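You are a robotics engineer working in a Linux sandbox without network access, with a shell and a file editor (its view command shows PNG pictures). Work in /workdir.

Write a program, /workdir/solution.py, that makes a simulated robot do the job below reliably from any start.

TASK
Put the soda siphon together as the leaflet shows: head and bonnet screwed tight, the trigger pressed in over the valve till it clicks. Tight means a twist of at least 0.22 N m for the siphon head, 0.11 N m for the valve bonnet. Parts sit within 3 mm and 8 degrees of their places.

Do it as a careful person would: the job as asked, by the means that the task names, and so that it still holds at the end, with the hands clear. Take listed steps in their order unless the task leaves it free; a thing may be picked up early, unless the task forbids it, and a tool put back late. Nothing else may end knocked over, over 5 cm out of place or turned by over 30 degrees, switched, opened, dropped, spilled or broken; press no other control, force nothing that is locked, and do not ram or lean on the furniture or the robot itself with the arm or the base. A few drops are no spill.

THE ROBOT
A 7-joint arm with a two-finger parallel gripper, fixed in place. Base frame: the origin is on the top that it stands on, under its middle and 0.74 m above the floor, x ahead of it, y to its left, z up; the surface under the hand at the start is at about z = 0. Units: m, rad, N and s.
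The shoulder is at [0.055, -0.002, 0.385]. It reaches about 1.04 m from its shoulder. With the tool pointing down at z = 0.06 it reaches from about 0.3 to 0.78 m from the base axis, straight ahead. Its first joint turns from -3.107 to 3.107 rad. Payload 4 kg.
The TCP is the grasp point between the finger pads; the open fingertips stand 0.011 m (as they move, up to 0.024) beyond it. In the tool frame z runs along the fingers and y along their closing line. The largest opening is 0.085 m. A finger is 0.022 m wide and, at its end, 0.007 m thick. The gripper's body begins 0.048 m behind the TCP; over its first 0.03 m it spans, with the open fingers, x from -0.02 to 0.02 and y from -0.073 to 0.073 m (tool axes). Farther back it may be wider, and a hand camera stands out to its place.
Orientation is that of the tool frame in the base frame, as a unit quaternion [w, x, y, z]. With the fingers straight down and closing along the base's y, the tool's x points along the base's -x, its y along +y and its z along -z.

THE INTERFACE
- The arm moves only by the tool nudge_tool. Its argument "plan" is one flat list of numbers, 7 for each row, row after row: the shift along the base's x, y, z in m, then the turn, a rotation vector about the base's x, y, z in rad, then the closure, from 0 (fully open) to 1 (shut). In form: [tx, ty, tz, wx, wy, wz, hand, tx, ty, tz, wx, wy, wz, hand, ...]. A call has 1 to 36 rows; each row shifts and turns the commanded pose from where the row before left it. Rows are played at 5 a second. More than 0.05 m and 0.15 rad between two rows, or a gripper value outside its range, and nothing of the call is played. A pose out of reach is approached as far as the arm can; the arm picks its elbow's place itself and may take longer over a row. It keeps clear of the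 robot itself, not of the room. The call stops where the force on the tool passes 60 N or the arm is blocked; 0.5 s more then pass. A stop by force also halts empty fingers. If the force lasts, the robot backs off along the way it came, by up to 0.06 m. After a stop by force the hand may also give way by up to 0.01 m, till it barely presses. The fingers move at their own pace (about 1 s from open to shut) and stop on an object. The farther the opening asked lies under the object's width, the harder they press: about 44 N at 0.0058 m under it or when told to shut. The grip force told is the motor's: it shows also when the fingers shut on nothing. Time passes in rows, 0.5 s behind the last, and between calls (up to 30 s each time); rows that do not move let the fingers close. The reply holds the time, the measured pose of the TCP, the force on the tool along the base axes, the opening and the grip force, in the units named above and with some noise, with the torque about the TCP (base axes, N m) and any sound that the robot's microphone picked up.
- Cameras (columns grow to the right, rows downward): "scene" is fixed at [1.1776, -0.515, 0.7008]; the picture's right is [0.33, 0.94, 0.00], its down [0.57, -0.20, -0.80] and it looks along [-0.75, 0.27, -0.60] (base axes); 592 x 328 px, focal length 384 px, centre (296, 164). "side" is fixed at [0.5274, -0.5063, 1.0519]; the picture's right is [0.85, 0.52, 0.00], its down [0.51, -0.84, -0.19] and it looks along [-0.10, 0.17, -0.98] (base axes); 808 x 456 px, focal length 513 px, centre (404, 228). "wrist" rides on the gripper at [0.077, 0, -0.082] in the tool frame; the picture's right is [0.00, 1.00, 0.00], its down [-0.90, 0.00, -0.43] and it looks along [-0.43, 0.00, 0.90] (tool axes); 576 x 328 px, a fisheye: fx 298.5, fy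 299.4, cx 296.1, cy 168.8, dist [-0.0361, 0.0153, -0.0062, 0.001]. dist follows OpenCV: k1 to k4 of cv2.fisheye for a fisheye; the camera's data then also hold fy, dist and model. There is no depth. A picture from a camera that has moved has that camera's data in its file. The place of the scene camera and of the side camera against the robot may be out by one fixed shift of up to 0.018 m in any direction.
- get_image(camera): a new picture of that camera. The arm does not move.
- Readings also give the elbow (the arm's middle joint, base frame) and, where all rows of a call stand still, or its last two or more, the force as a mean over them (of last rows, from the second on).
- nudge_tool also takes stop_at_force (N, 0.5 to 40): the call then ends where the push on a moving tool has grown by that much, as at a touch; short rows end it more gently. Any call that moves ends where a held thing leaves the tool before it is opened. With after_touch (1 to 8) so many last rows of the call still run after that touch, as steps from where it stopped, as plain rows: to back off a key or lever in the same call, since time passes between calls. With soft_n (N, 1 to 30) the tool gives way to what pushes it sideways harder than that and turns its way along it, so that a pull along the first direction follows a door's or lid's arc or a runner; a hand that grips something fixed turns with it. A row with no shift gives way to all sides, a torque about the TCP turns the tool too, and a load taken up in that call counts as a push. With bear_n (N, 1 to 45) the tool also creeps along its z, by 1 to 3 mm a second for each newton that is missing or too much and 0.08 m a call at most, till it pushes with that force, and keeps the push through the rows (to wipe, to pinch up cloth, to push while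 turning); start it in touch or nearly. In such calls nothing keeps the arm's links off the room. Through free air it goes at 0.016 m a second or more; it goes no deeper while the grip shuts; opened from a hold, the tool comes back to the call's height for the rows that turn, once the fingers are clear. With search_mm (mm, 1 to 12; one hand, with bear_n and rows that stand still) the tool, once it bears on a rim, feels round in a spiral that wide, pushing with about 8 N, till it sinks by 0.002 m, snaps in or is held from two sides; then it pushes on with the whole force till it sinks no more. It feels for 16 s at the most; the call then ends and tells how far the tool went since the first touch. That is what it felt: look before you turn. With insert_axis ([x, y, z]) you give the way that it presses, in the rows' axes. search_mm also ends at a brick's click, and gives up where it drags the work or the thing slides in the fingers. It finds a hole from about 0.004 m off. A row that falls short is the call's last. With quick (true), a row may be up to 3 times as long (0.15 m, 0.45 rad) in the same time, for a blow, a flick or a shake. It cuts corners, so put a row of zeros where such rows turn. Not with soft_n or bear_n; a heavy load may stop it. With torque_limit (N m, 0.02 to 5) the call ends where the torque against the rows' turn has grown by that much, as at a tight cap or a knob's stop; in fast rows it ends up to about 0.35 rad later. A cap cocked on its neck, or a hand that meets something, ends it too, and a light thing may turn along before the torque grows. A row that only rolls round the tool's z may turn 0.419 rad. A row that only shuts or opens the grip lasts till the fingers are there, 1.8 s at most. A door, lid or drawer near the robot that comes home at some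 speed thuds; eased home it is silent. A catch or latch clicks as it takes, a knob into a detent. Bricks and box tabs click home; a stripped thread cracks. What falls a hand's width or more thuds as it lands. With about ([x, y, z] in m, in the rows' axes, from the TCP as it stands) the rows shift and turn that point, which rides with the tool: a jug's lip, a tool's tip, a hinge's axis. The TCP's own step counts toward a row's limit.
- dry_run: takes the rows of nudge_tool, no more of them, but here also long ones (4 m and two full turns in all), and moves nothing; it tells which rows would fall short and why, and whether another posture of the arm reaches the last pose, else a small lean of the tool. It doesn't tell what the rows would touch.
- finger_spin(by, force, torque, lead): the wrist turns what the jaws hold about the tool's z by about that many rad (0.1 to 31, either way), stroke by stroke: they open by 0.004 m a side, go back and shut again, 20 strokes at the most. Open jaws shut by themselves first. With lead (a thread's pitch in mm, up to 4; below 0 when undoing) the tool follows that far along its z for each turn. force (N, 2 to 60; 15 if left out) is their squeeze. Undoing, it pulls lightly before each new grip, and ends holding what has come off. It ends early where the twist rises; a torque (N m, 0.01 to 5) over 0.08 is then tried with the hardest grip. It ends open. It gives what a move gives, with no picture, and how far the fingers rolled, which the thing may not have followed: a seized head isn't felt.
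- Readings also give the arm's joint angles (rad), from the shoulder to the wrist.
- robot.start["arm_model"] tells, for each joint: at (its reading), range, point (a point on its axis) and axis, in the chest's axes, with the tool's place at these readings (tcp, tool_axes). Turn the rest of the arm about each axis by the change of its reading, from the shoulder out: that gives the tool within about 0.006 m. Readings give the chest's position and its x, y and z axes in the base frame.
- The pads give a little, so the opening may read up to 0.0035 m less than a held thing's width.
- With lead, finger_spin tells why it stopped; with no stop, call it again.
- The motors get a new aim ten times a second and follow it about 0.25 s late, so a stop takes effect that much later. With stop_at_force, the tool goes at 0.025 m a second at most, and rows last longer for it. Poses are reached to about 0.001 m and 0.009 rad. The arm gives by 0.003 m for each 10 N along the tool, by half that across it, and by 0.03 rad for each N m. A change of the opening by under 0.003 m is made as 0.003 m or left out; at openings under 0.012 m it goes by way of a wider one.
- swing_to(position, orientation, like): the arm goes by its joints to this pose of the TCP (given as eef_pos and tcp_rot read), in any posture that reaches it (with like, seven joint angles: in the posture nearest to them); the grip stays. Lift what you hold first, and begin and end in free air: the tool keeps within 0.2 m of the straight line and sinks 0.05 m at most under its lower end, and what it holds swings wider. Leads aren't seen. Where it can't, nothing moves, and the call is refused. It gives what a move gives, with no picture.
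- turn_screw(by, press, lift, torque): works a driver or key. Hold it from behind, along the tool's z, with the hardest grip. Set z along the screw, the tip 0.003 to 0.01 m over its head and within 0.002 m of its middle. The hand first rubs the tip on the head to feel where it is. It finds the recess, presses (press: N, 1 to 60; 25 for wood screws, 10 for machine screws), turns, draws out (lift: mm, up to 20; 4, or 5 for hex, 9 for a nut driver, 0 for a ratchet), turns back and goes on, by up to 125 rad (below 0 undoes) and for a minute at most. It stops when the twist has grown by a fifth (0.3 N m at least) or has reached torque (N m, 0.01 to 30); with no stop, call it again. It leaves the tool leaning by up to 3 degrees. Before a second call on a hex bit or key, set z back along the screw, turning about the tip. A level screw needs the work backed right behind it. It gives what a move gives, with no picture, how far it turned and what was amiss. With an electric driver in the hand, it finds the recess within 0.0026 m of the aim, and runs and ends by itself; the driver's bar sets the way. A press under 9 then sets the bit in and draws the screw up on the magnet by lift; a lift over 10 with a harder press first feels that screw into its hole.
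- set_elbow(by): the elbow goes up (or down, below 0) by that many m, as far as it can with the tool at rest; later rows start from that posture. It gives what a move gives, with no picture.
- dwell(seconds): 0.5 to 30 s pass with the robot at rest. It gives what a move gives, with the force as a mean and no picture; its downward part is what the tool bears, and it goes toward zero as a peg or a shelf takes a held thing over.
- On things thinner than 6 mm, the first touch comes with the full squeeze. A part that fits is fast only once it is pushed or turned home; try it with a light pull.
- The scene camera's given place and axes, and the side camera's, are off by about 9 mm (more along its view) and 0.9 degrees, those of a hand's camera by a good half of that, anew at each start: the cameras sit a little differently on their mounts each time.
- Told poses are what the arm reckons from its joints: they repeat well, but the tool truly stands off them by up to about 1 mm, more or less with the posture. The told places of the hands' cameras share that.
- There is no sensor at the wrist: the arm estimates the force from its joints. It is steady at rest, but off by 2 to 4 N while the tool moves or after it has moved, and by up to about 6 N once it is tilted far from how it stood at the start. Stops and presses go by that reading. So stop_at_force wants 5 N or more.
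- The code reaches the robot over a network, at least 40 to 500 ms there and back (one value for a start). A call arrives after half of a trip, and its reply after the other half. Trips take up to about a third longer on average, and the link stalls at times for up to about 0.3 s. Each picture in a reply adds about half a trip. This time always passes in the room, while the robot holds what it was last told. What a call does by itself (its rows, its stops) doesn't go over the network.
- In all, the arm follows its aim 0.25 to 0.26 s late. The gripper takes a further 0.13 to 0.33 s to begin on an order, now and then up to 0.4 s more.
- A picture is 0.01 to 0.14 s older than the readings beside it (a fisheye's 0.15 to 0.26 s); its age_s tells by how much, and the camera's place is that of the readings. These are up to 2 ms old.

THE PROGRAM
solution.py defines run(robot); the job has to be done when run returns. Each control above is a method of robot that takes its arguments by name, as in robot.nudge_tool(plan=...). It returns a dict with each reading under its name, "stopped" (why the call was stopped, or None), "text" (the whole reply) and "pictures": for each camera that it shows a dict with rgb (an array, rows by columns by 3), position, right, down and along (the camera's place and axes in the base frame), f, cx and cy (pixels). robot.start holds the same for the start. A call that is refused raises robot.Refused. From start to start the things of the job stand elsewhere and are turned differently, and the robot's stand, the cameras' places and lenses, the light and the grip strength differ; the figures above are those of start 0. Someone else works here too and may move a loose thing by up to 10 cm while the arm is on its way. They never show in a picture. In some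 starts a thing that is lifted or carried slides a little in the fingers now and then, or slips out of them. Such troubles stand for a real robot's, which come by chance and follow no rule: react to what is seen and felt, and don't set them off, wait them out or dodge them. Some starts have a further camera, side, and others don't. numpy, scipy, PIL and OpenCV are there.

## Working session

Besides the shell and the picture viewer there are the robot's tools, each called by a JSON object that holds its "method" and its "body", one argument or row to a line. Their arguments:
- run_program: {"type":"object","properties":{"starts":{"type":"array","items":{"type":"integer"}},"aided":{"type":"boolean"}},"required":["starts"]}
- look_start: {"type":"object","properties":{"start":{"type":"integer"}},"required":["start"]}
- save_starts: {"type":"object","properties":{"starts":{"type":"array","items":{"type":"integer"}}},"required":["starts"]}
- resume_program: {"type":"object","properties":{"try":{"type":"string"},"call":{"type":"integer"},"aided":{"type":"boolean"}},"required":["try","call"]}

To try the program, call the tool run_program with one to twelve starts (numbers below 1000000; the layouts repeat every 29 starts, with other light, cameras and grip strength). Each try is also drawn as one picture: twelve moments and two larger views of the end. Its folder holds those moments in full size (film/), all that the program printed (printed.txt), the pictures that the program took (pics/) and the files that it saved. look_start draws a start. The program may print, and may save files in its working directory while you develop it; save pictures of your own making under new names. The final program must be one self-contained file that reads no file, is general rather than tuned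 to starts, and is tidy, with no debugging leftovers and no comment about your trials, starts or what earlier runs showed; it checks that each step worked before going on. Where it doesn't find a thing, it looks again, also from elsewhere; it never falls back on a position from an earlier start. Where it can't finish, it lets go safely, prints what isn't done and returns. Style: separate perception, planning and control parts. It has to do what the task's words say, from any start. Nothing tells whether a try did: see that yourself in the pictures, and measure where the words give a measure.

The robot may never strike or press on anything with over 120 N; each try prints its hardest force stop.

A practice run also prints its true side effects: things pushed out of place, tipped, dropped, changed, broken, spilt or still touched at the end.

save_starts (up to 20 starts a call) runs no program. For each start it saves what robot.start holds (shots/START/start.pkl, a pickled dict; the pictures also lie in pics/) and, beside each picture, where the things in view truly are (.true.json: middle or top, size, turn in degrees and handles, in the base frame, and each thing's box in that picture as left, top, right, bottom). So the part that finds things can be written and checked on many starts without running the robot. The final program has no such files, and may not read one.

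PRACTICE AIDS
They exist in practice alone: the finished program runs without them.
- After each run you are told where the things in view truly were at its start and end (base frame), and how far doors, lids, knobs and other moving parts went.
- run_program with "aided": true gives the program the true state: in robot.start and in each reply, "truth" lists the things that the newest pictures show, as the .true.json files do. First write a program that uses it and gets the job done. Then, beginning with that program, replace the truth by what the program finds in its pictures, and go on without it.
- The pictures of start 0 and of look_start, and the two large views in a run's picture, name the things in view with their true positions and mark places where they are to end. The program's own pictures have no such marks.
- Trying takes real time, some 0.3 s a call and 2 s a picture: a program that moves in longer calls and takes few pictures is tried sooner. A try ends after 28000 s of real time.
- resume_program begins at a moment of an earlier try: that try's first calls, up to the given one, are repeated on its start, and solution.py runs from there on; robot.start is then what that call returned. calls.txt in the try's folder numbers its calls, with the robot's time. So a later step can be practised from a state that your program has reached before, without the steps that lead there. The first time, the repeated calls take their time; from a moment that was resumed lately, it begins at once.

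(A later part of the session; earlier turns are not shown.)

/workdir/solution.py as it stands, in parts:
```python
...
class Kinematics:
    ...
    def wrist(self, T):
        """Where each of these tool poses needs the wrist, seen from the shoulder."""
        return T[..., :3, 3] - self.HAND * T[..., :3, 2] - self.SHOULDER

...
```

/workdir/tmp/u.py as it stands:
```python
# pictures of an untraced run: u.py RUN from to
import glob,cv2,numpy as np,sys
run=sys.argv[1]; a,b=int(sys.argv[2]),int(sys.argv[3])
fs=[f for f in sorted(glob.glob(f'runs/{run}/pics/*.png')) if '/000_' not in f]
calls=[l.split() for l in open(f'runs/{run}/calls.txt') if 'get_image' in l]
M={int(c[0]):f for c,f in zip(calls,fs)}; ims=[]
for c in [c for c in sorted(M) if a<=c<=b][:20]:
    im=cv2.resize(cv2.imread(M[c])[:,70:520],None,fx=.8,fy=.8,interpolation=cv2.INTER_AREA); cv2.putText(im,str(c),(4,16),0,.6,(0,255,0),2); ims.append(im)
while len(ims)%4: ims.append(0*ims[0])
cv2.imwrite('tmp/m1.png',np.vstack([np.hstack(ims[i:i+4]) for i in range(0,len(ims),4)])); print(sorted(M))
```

View /workdir/tmp/chk150.png

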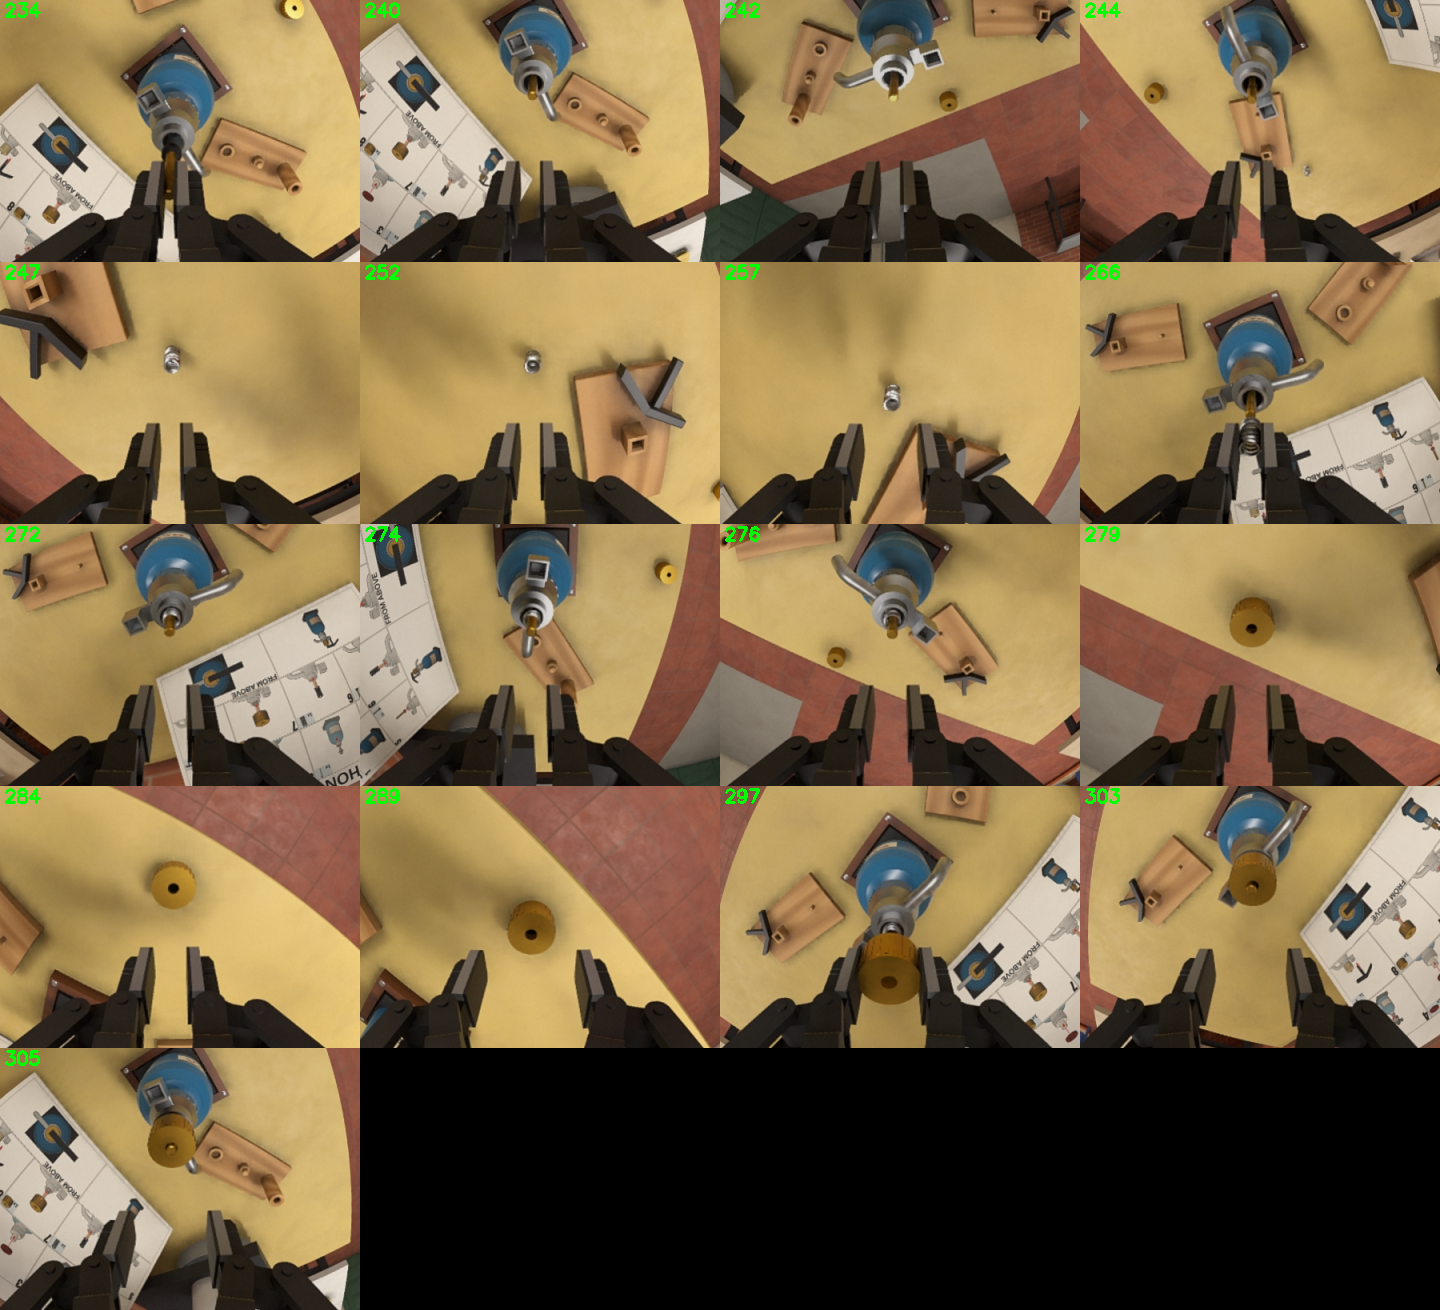

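View /workdir/tmp/chk159.png

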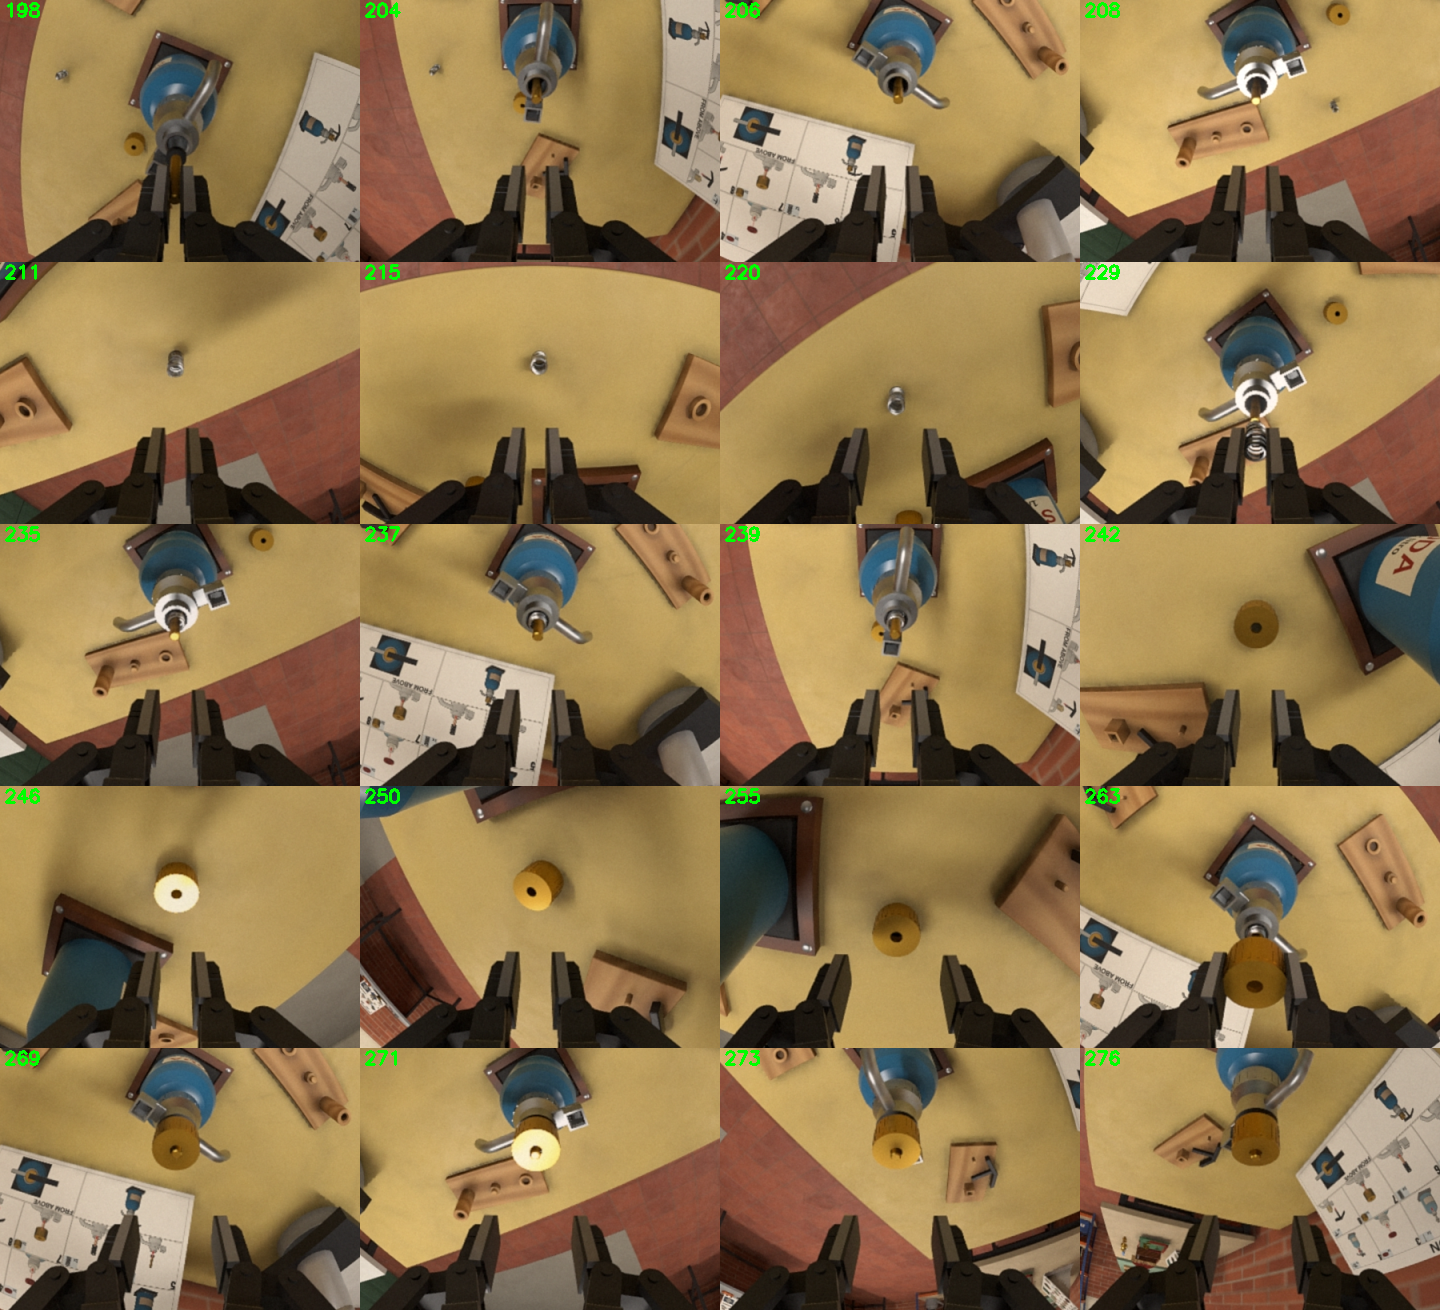

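```bash
cd /workdir && cat src/e1_arm.py; grep -n -A14 '"spring"' src/b_models.py | head -80
```

```text
# ----------------------------------------------------------------------------------------------
# Control
# ----------------------------------------------------------------------------------------------

class Setback(Exception):
    """A step went wrong in a way that another try may mend."""


class Dropped(Setback):
    """The held part left the fingers."""


class Lost(Setback):
    """A part wasn't found anywhere on the table."""


class Refusal(Setback):
    """The robot wouldn't make a move."""


class Arm:
    """The robot's moves, in absolute poses."""

    MOST_ROWS = 34
    STILL = np.zeros(6)

    def __init__(self, robot):
        self.robot, self.reading = robot, robot.start
        self.aim, self.opening = self.pose, self.width
        self.grip, self.last_drop = None, self.pose[:3, 3]
        self.clicked = False    # since the fingers last took hold of something

    @property
    def pose(self):
        w, x, y, z = self.reading["tcp_rot"]
        return pose(Rotation.from_quat([x, y, z, w]).as_matrix(), self.reading["eef_pos"])

    @property
    def joints(self):
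        return np.array(self.reading["joint angles"])

    @property
    def width(self):
        return min(self.reading["width"], FULL_OPENING)

    @property
    def stopped(self):
        return self.reading["stopped"] or ""

    @property
    def held(self):
        """The pose of the part in the hand."""
        return self.pose @ inverse(self.grip.tool)

    def grips(self, hold, tolerance):
        """Whether the fingers press on something about as wide as a hold."""
        return -tolerance < self.width - hold.width < 0.6 * tolerance and self.reading["grip_force"] > 1

    def _call(self, control, aim, **arguments):
        """Makes a move. Where the tool didn't get to its aim, the aim is where it is."""
        try:
            self.reading = control(**arguments)
        except self.robot.Refused as refusal:
            raise Refusal(f"the robot refused a move ({refusal})") from None
        self.clicked |= any(sound in str(self.reading.get("heard")) for sound in ("snap", "click"))
        self.aim = self.pose if separation(self.pose, aim) > 2 * MM or self.stopped else aim
        if self.grip and ("left the tool" in self.stopped or not self.grips(self.grip.hold, 5 * MM)):
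            self.last_drop, self.grip = apply(self.held, self.grip.part.shape.middle), None
            raise Dropped("it slipped out of the fingers")

    def play(self, steps, aim=None, **options):
        """Plays rows of shifts and turns at the present opening."""
        closure = float(np.clip(1 - self.opening / FULL_OPENING, 0, 1))
        plan = [float(number) for step in steps for number in (*step, closure)]
        self._call(self.robot.nudge_tool, self.aim if aim is None else aim, plan=plan, **options)

    def move(self, T, step=15 * MM, turn_step=0.1, **options):
        """Goes straight to a pose, by rows of about these lengths."""
        way = np.r_[T[:3, 3] - self.aim[:3, 3], rotvec_between(self.aim, T)]
        rows = max(np.linalg.norm(way[:3]) / step, np.linalg.norm(way[3:]) / turn_step)
        rows = int(np.clip(np.ceil(rows), 1, self.MOST_ROWS))
        self.play([way / rows] * rows + [self.STILL] * (not options), T, **options)

    def feel_to(self, T, step=2 * MM, force=6):
        """Goes toward a pose until it touches something. Tells how far short it ended."""
        way = unit(T[:3, 3] - self.aim[:3, 3])
        self.move(T, step, 0.03, stop_at_force=force)
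        return (T[:3, 3] - self.pose[:3, 3]) @ way

    def rise(self, height):
        self.move(shift(0, 0, height) @ self.aim, step=10 * MM)

    def roll(self, angle, step, **options):
        """Turns the downward tool on the spot, clockwise for an angle over 0. Tells how far it turned."""
        rows, wrist, yaw = int(np.ceil(abs(angle) / step)), self.joints[6], yaw_of(self.pose)
        for batch in np.array_split(range(rows), 1 + rows // self.MOST_ROWS):
            row = np.r_[0, 0, 0, self.aim[:3, 2] * angle / rows]
            self.play([row] * len(batch), turned(self.aim, row[3:] * len(batch)), **options)
            if self.stopped:
                break
        roughly = wrist - self.joints[6]
        return roughly + wrap(yaw - yaw_of(self.pose) - roughly)

    def bear_down(self, force, seconds, **options):
        self.play([self.STILL] * int(5 * seconds), bear_n=force, insert_axis=[0, 0, -1], **options)

    def press_to_click(self):
        """Bears down harder and harder until something has clicked."""
        for force in (12, 25, 38, 45):
            if not self.clicked:
                self.bear_down(force, 3)

    def spin(self, **arguments):
        self._call(self.robot.finger_spin, self.aim, **arguments)
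        self.aim, self.opening = self.pose, self.width

    def swing(self, T, like):
        """Goes to a pose by the joints. Tells whether the robot found a way. Where it is stopped, it goes back."""
        def go(goal, joints):
            x, y, z, w = Rotation.from_matrix(goal[:3, :3]).as_quat()
            self._call(self.robot.swing_to, goal, position=goal[:3, 3].tolist(), orientation=[w, x, y, z],
                       like=joints.tolist())

        start = self.pose, self.joints
        try:
            go(T, like)
        except Refusal:
            return False
        if self.stopped or separation(self.pose, T) > 4 * MM:
            go(*start)
            raise Setback("the arm met something on its way")
        return True

    def set_opening(self, opening):
        if abs(opening - self.opening) > 0.5 * MM:
            self.opening = opening
            self.play([self.STILL])

    def take(self, tool, hold, approach, skim=False):
        """Feels its way to a tool pose over the last stretch, and closes the fingers on a hold there.

        To skim, the fingertips first find the top under them, and close just above it.
        """
        self.clicked = False
        try:
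            self.move(tool @ shift(0, 0, -approach))
            if self.feel_to(tool, step=4 * MM) > 2.5 * MM:
                raise Setback("the fingers met something on their way to it")
            if skim:
                self.feel_to(shift(0, 0, -8 * MM) @ tool, step=0.8 * MM)
                self.move(shift(0, 0, 0.3 * MM + fingertip(hold.width) - fingertip(hold.opening)) @ self.pose)
            self.set_opening(hold.squeeze)
            if not self.grips(hold, 3.5 * MM):
                raise Setback(f"the fingers closed to {self.width / MM:.1f} mm on it")
        except Setback:
            self.withdraw(hold.opening)
            raise

    def withdraw(self, opening, way=-BACK_OFF * Z):
        """Lets go and leaves by a shift in the tool's frame."""
        self.grip = None
        self.set_opening(opening)
        self.move(self.aim @ shift(way), step=10 * MM)

    def withdraw_warily(self, opening, way):
        """The same, but where a finger snags, the hand goes back and opens wider."""
        self.grip, start = None, self.aim
        for wider in mm(0, 8):
            self.set_opening(opening + wider)
            if self.feel_to(start @ shift(way), step=5 * MM, force=7) < 10 * MM:
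                return
            self.move(start, step=5 * MM)
        self.withdraw(FULL_OPENING, way)

    @contextmanager
    def withdrawing(self, opening):
        """However the work within ends, the hand then lets go and backs off."""
        try:
            yield
        finally:
            self.withdraw(opening)

    def picture(self, camera):
        return self.robot.get_image(camera=camera)["pictures"][camera]


class Mover:
    """Takes the arm through free air along planned ways."""

    def __init__(self, arm, planner):
        self.arm, self.planner = arm, planner

    def rise_clear(self):
        """Takes the hand straight up, to above everything on the table."""
        self.arm.rise(max(0, 0.38 - self.arm.pose[2, 3]))

    def travel(self, T, posture=None):
        """Takes the tool to a pose. Where a swing is refused, it goes that stretch straight, or finds another way."""
        arm, planner = self.arm, self.planner
        if posture is None:
            found = planner.posture([T], arm.joints)
            if not found:
                raise Setback("a pose is out of reach")
            posture = found[1]
        goal, detour = planner.kinematics.solve(T, posture), False
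        for _ in range(5):
            steps = planner.path(arm.joints, goal, arm.width, arm.grip, detour)
            if steps is None:
                break
            for step, q in [*steps[:-1], (T, steps[-1][1] if steps else goal)]:
                if q is None or not arm.swing(step, q):
                    is_near = q is not None and separation(arm.pose, T) < 0.15
                    detour = not (is_near and self.go_straight(T)) and not self.go_straight(step)
                    if detour or q is not None:
                        break
            if separation(arm.pose, T) < 5 * MM:
                return
        raise Setback("no free way was found")

    def go_straight(self, T):
        """Takes the tool straight to a pose if that way is free. Tells whether it got there."""
        arm = self.arm
        if self.planner.is_line_free(arm.pose, T, arm.width, arm.grip):
            arm.move(T, step=20 * MM)
        return separation(arm.pose, T) < 5 * MM
132:    Part("spring", SPRING, *mm(223, 187, 191, 184), [Z, Y], [Hold(*mm(12.5, 12, 23.4, 10, 30))], reversible=True),
133-    Part("bonnet", BONNET, *mm(223, 199, 195, 192), [Z, -Z, Y], [Hold(*mm(32, 4, 21.8, 24, 50))]),
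134-    Part("trigger", TRIGGER, *mm(191, 188.5, 180.5, 179), [Y, -Y, -Z, (0.52, 0, -0.853), (0.497, 0, 0.868)],
135-         [Hold(*mm(7.6, 8, 40, 0, 20), sides=2, frame=shift(*mm(-8.9, 0, 50.2)) @ turn(Y, -2.12) @ turn(Z, pi / 2)),
136-          Hold(*mm(8, 13.2, 44, 0, 16), sides=2, frame=turn(Z, pi / 2), cost=0.5),
137-          Hold(*mm(9, 12, 38, 0, 20), sides=2, frame=shift(0, 0, 50.2 * MM) @ turn(Y, pi / 2) @ turn(Z, pi / 2),
138-               cost=1.0),
139-          Hold(*mm(14, -6, 20, 0, 26), sides=2, frame=shift(0, 0, 50.2 * MM) @ turn(Y, pi / 2), cost=0.5)],
140-         is_round=False)]}
141-TRIGGER_SOCKET = -32 * MM * X
142-
143-FIXTURES = {"bottle": BOTTLE, "holder": HOLDER, "leaflet": LEAFLET, "tube board": TUBE_BOARD, "pin board": PIN_BOARD}
144-BOARDS = ("pin board", "tube board")
145-BOARD_TOP = 12 * MM
146-BOARD_SEATS = {"tube": shift(-60 * MM, 0, BOARD_TOP), "seal": shift(0, 0, 24 * MM)}
```

```bash
cd /workdir && for s in 152 156 160 153; do echo == $s; grep finger_spin runs/056_start$s/calls.txt | tr '\n' ';'; echo; awk '$2>430 && /get_image/ {printf "%s@%d ", $1, $2}' runs/056_start$s/calls.txt; echo; done
```

```text
== 152
310 761.9 s finger_spin;311 806.2 s finger_spin;312 818.8 s finger_spin;
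183@450 185@456 188@463 191@470 195@478 204@493 210@504 212@510 214@517 217@523 222@535 227@541 236@553 241@566 245@569 250@582 254@586 262@601 270@630 272@635 274@641 277@645 282@658 287@664 295@682 301@693 303@700 316@824 318@830 321@835 325@842 330@853 339@878 347@892 349@899 358@919 360@924 
== 156
323 707.1 s finger_spin;324 761.7 s finger_spin;325 774.4 s finger_spin;
200@439 202@443 204@448 207@457 210@464 219@478 225@488 227@492 229@499 232@504 236@513 241@521 250@534 254@542 258@548 263@559 268@568 277@583 283@596 285@598 288@612 291@615 295@625 300@631 308@643 314@653 316@657 329@779 331@785 333@793 336@800 339@805 343@813 348@822 357@837 359@838 367@851 370@863 379@882 381@888 
== 160
298 676.3 s finger_spin;299 730.6 s finger_spin;300 743.4 s finger_spin;
192@448 198@458 200@463 203@471 206@474 210@482 215@488 223@504 229@515 231@522 233@526 236@529 240@539 245@544 254@555 259@567 263@572 267@580 271@587 275@593 283@611 289@622 291@626 304@748 306@754 309@758 313@768 318@778 327@794 335@806 337@809 347@831 349@836 
== 153
267 748.1 s finger_spin;268 793.2 s finger_spin;269 806.6 s finger_spin;
172@471 174@476 176@481 178@490 181@496 189@515 195@527 197@532 200@541 203@546 207@556 212@566 221@587 227@604 229@611 231@618 234@625 238@636 243@643 252@666 258@679 260@686 273@813 275@820 278@826 282@835 287@848 299@879 307@893 311@904 316@919 325@942 327@944 335@959 337@967 346@989 348@994 
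```

```bash
cd /workdir && python tmp/u.py 056_start152 222 270 >/dev/null && cp tmp/m1.png tmp/a1.png && python tmp/u.py 056_start156 236 283 > /dev/null && cp tmp/m1.png tmp/a2.png && python tmp/u.py 056_start160 240 283 > /dev/null && cp tmp/m1.png tmp/a3.png && python tmp/u.py 056_start153 278 348 > /dev/null && cp tmp/m1.png tmp/a4.png; sed -n 285,340p runs/056_start153/calls.txt | tr '\n' ';'
```

```text
285 847.1 s swing_to;286 848.4 s swing_to;287 848.7 s get_image;288 850.2 s nudge_tool;289 853.0 s nudge_tool;290 854.7 s nudge_tool;291 856.4 s nudge_tool;292 860.0 s swing_to;293 864.0 s swing_to;294 869.6 s swing_to;295 871.9 s swing_to;296 874.6 s swing_to;297 877.3 s swing_to;298 879.1 s swing_to;299 879.5 s get_image;300 881.2 s nudge_tool;301 885.3 s nudge_tool;302 887.0 s nudge_tool;303 889.1 s nudge_tool;304 890.6 s swing_to;305 891.9 s swing_to;306 893.1 s swing_to;307 893.4 s get_image;308 895.0 s swing_to;309 903.4 s swing_to;310 904.6 s swing_to;311 904.9 s get_image;312 907.7 s nudge_tool;313 909.0 s swing_to;314 917.4 s swing_to;315 918.7 s swing_to;316 919.0 s get_image;317 920.5 s nudge_tool;318 923.5 s nudge_tool;319 925.2 s nudge_tool;320 926.8 s nudge_tool;321 930.8 s swing_to;322 935.8 s swing_to;323 940.7 s swing_to;324 942.1 s swing_to;325 942.5 s get_image;326 944.2 s nudge_tool;327 944.5 s get_image;328 946.2 s nudge_tool;329 949.2 s nudge_tool;330 951.0 s nudge_tool;331 953.0 s nudge_tool;332 954.7 s swing_to;333 958.4 s swing_to;334 959.5 s swing_to;335 959.9 s get_image;336 967.1 s swing_to;337 967.5 s get_image;338 970.0 s nudge_tool;339 973.0 s swing_to;340 974.7 s nudge_tool;
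```

View /workdir/tmp/a1.png

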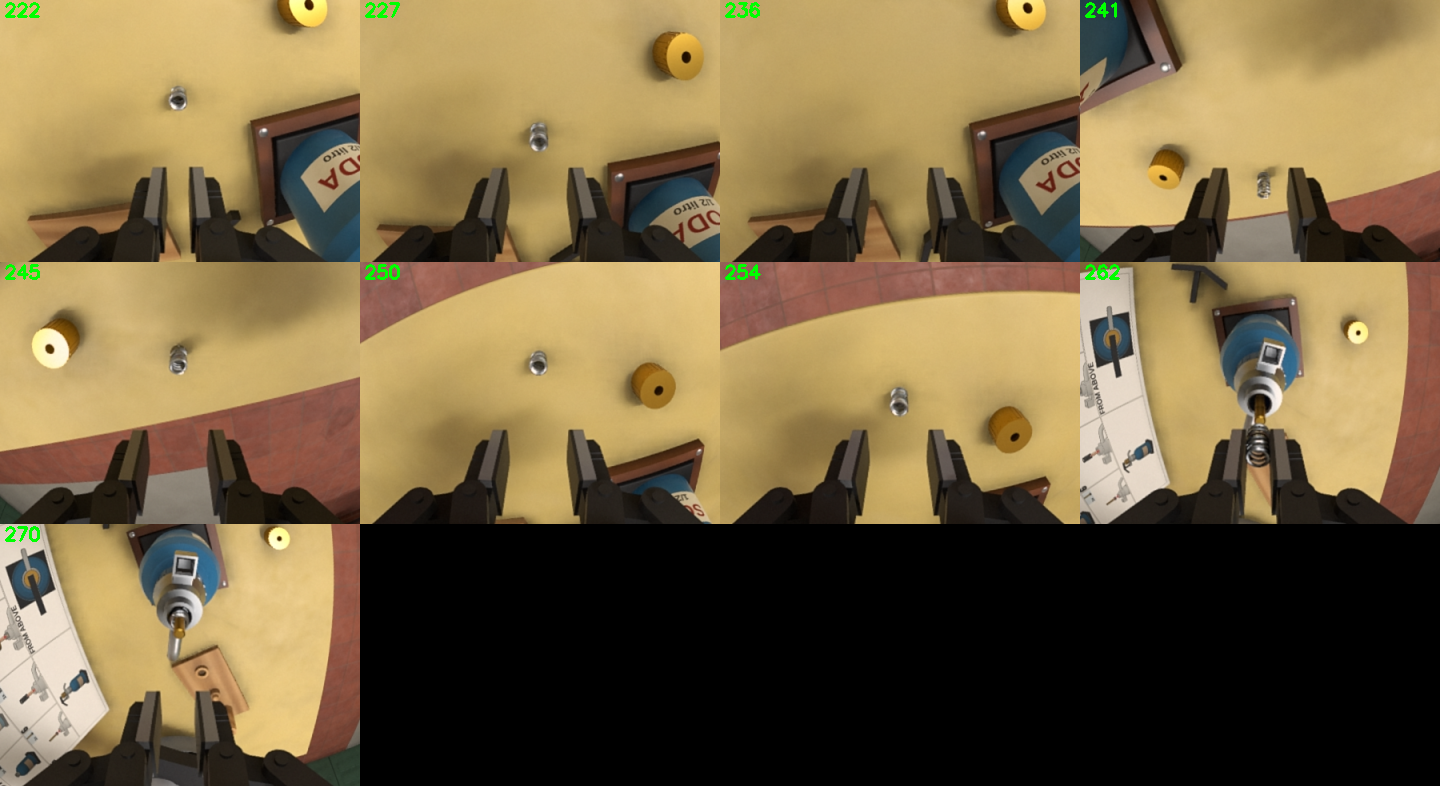

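View /workdir/tmp/a2.png

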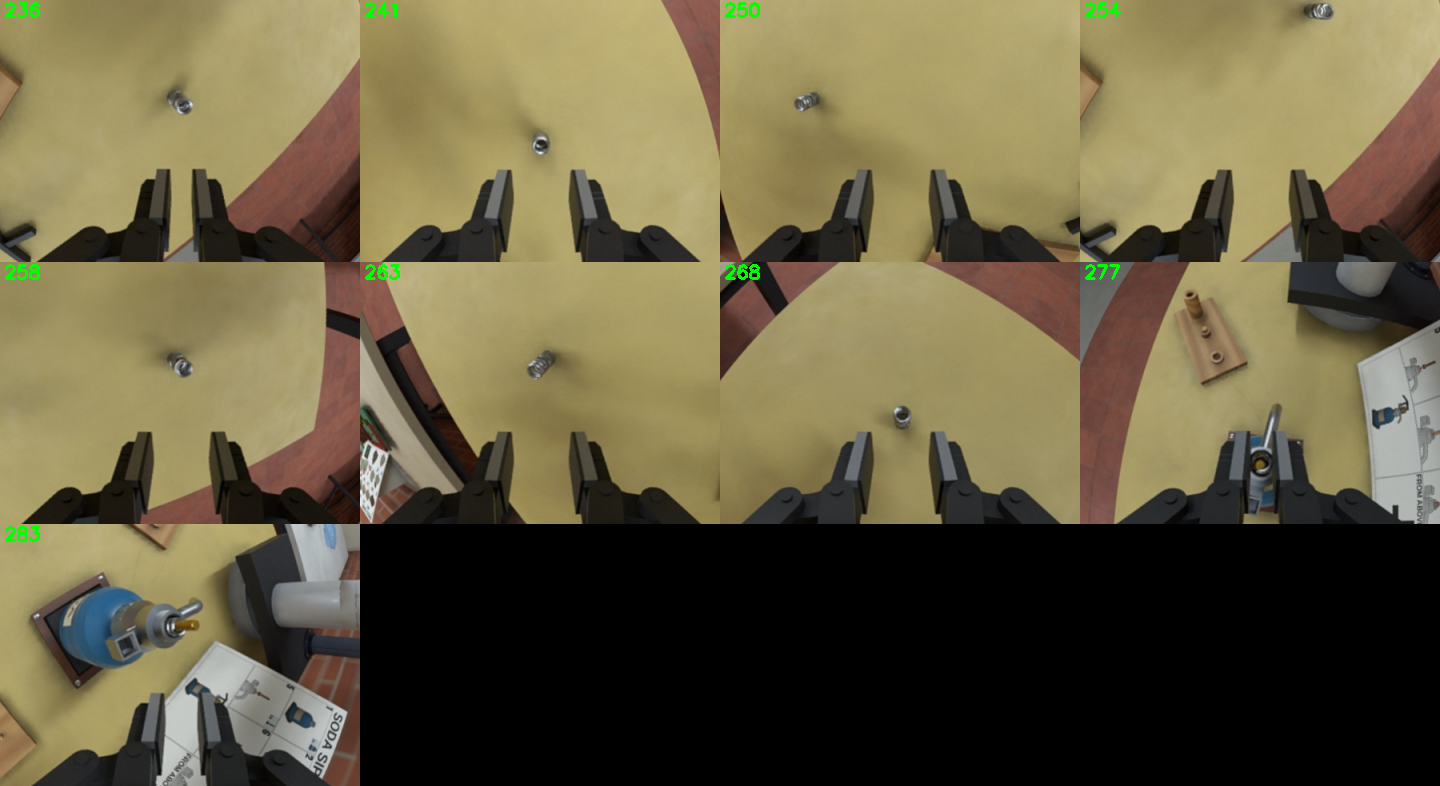

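View /workdir/tmp/a3.png

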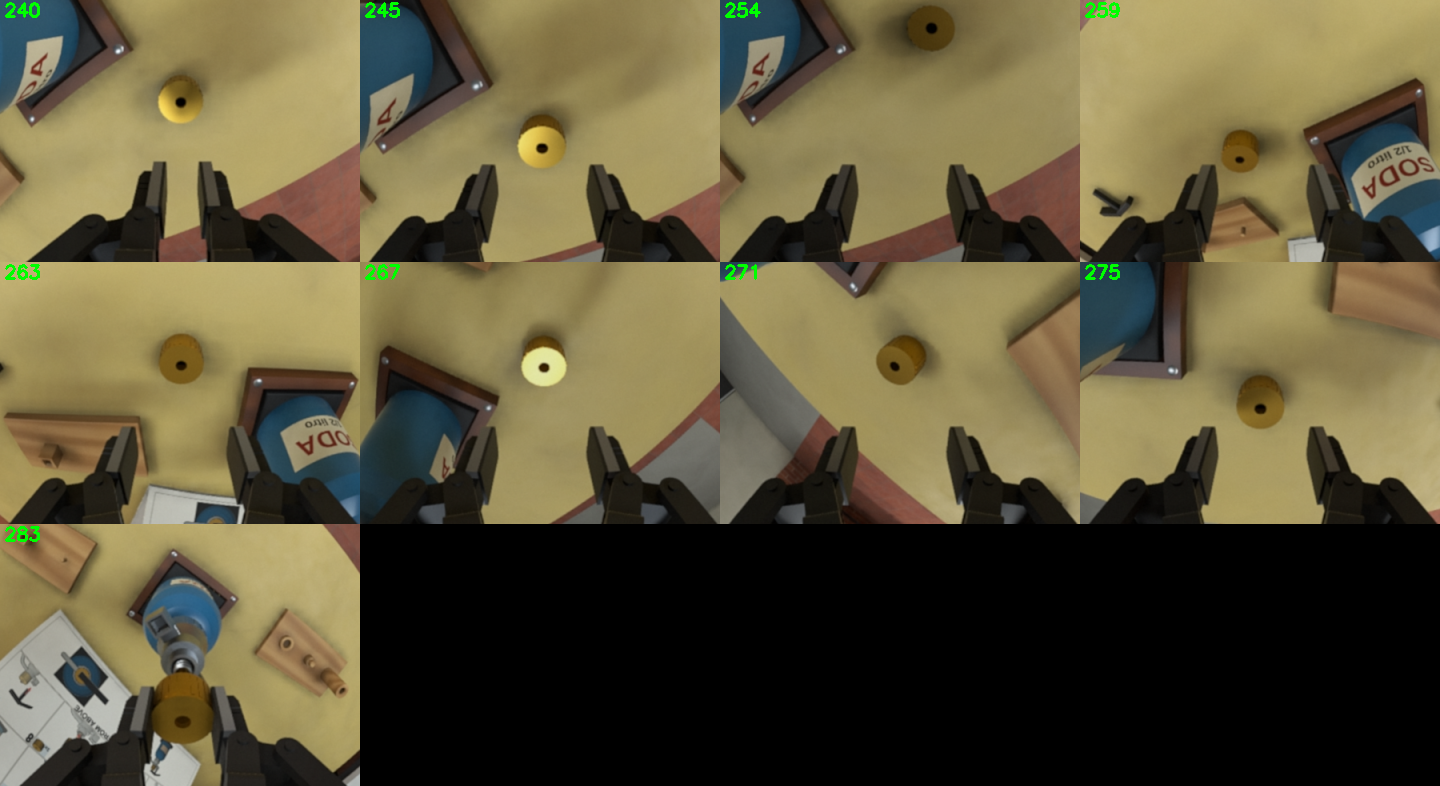

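View /workdir/tmp/a4.png

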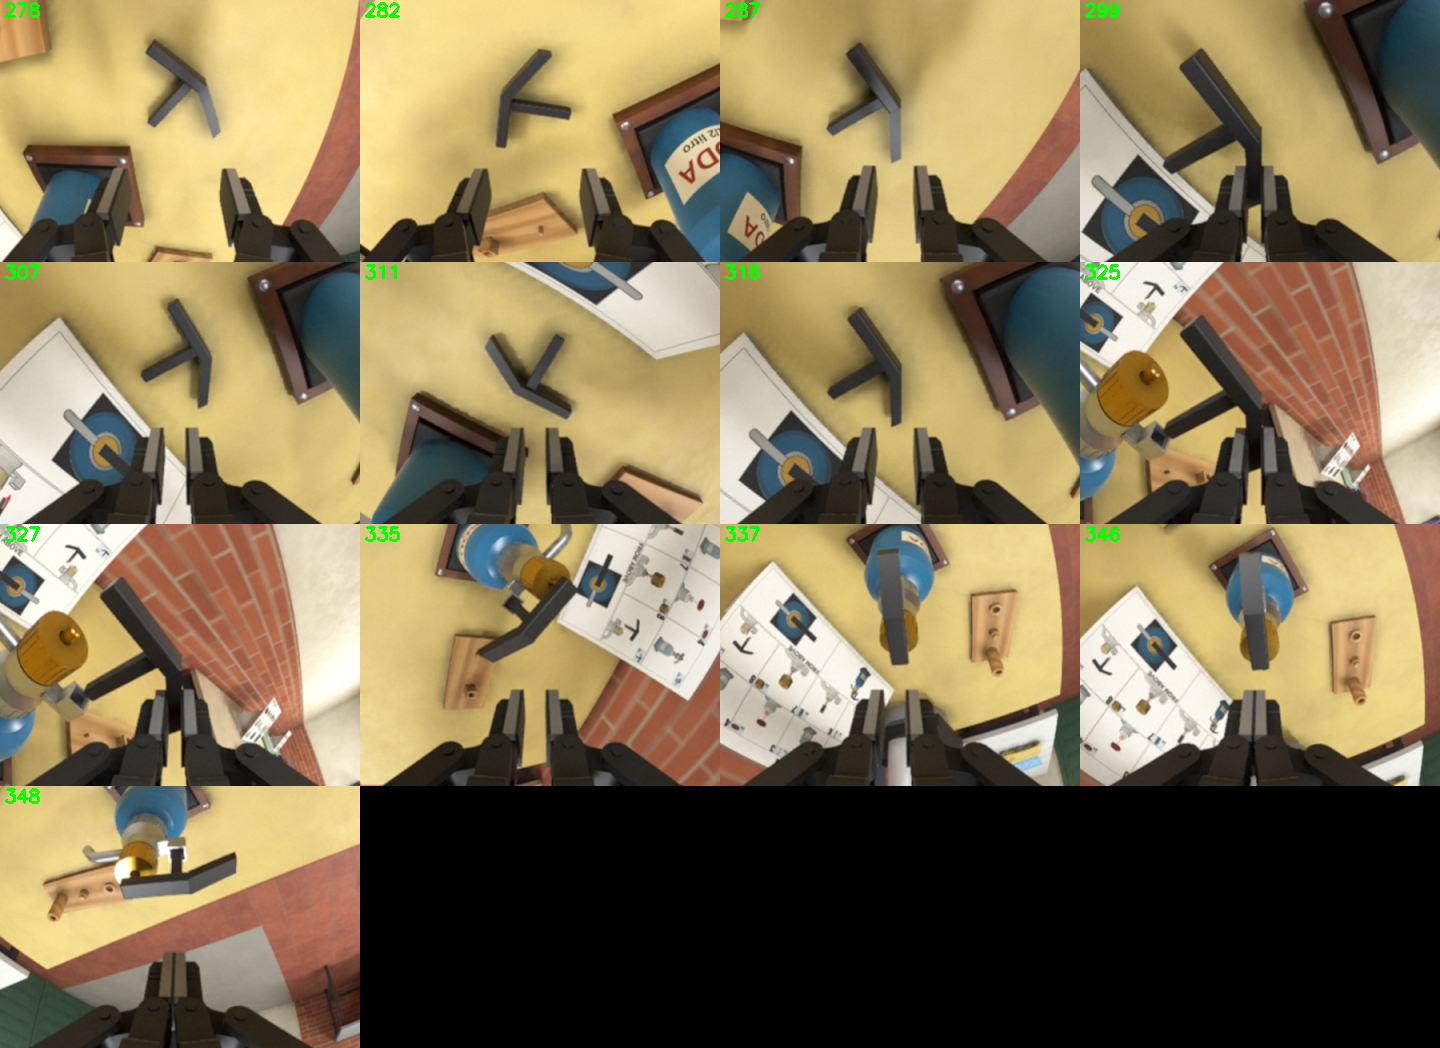

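```bash
cd /workdir && cmp solution.py runs/056_start161/solution.py && echo same-as-run && python - <<'E'
import glob,cv2,numpy as np
ims=[]
for s in range(150,162):
    f=sorted(glob.glob(f'runs/056_start{s}/pics/*wrist.png'))[-1]
    im=cv2.resize(cv2.imread(f)[:260,116:476],None,fx=1,fy=1); cv2.putText(im,str(s),(4,18),0,.6,(0,255,0),2); ims.append(im)
cv2.imwrite('tmp/ends056.png',np.vstack([np.hstack(ims[i:i+4]) for i in range(0,12,4)]))
E
sed -n 1,40p solution.py; grep -n "print(" solution.py; grep -n "#" solution.py | grep -v -- "-----" | head -70
```

```text
same-as-run
"""Puts the soda siphon together: tube, seal, head, stem, spring, bonnet, trigger.

The file has five parts: geometry, the models of the things, perception, planning and control.
Poses are 4 x 4 matrices in the base frame; lengths are in m, but models are drawn in mm.
"""
import itertools
from collections import Counter
from contextlib import contextmanager, suppress
from dataclasses import dataclass, field, replace
from functools import cache, cached_property, lru_cache, partial
from math import acos, atan2, cos, hypot, pi, radians, sin, sqrt

import cv2
import numpy as np
from scipy.spatial.transform import Rotation

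MM = 0.001
X, Y, Z = np.eye(3)


# ----------------------------------------------------------------------------------------------
# Geometry
# ----------------------------------------------------------------------------------------------

def unit(v):
    v = np.asarray(v, float)
    return v / (np.linalg.norm(v, axis=-1, keepdims=True) + 1e-12)


def wrap(angle, period=2 * pi):
    return (angle + period / 2) % period - period / 2


def pose(rotation=None, position=(0, 0, 0)):
    T = np.eye(4)
    if rotation is not None:
        T[:3, :3] = rotation
    T[:3, 3] = position
    return T

2526:                print(f"The {part.name}: {setback}.")
2639:        print("The siphon is put together.")
2641:        print(f"Not finished: {trouble}. Still to be fitted: {', '.join(part.name for part in job.loose)}.")
22:# Geometry
142:        # Each edge is its two vertices and its two faces.
324:# Models of the hand, the parts and the fixtures
401:    width: float            # across the grip
402:    low: float              # the fingers keep above this
404:    squeeze: float          # the opening asked to hold it
405:    opening: float          # the opening at which the fingers come
406:    sides: int = 24         # from how many sides the hand may come
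409:    overhung: bool = False  # whether some of the part juts out over it
422:    entry: float            # where it would first touch if it came down askew
423:    highest: float          # from where it can be pressed or screwed home
424:    release: float          # where the fingers let it go
425:    seat: float             # where it ends
426:    rests: list             # its own directions that may point up when it lies on a top
430:    most_lean: float = radians(20)      # from which it can be pressed or screwed home
470:# Perception
473:# Each colour's middle and spread against the table's: red over green, blue over green, lightness (logs).
630:        # How far, in pixels, an edge moves across itself for each metre that its point moves.
1031:        # The grip tells a round part's lean better than its outline does.
1097:# Planning
1206:        self.doubtful = []      # names and things that the arm keeps clear of while a part is sought
1209:        self.caution = 1        # the share of each thing's slack that is kept clear
1225:                # A board's height is known far better than its place.
1435:PICKING_GAP, PLACING_GAP = 0.2 * MM, -2 * MM    # as they let go, the fingers may brush what is under them
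1445:    style: tuple = ()       # the same for grips that differ only by a turn of a round hold about its axis
1606:        self.misses = Counter()     # how often each style of grip has failed
1782:# Control
1811:        self.clicked = False    # since the fingers last took hold of something
2018:        self.bench = None       # under the bottle, its y axis toward the wall
2342:    HEAD_LEAD = radians(22)     # how far a head turns past the yaw that it was started at
2475:    AWKWARD = 4.5               # the cost of a transfer over which a way by the table may be the safer one
```

View /workdir/tmp/ends056.png

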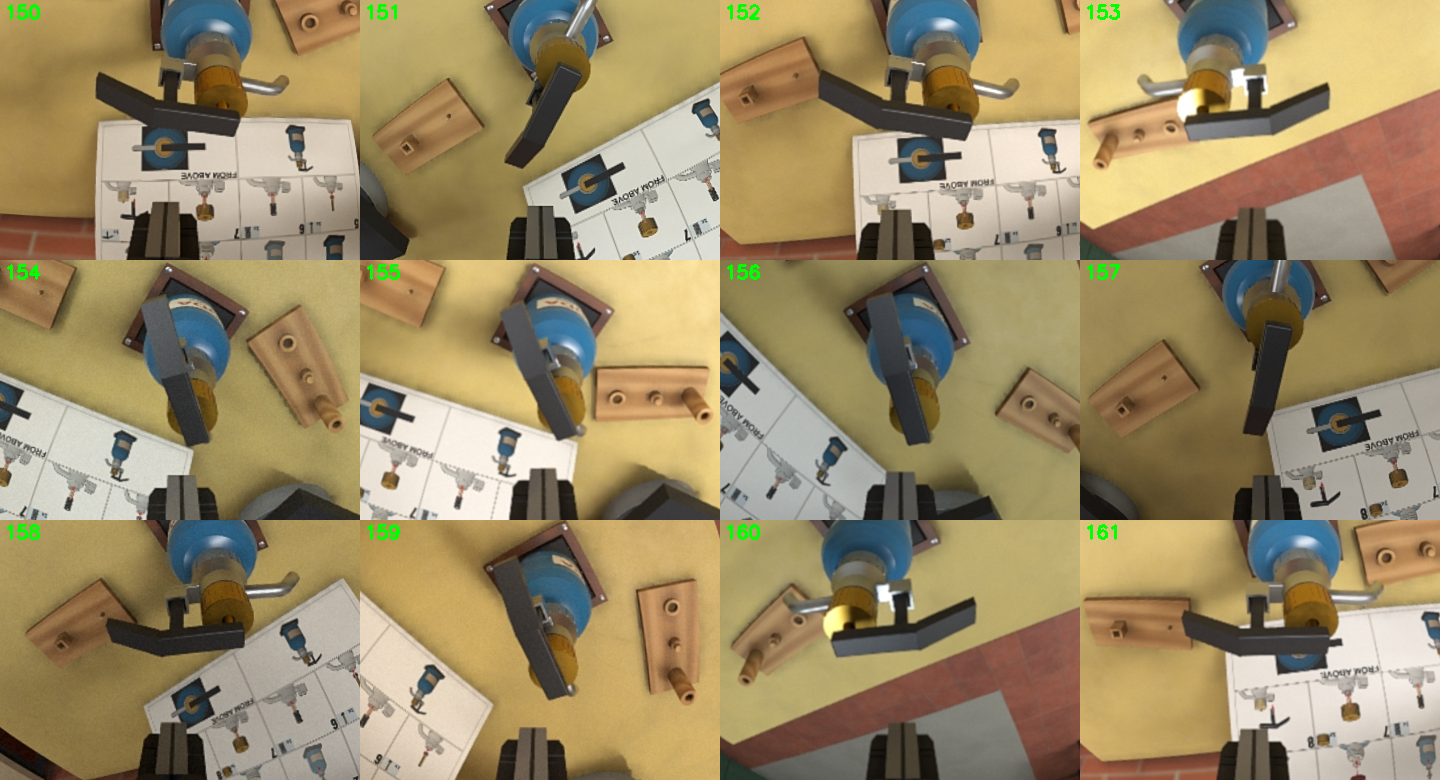

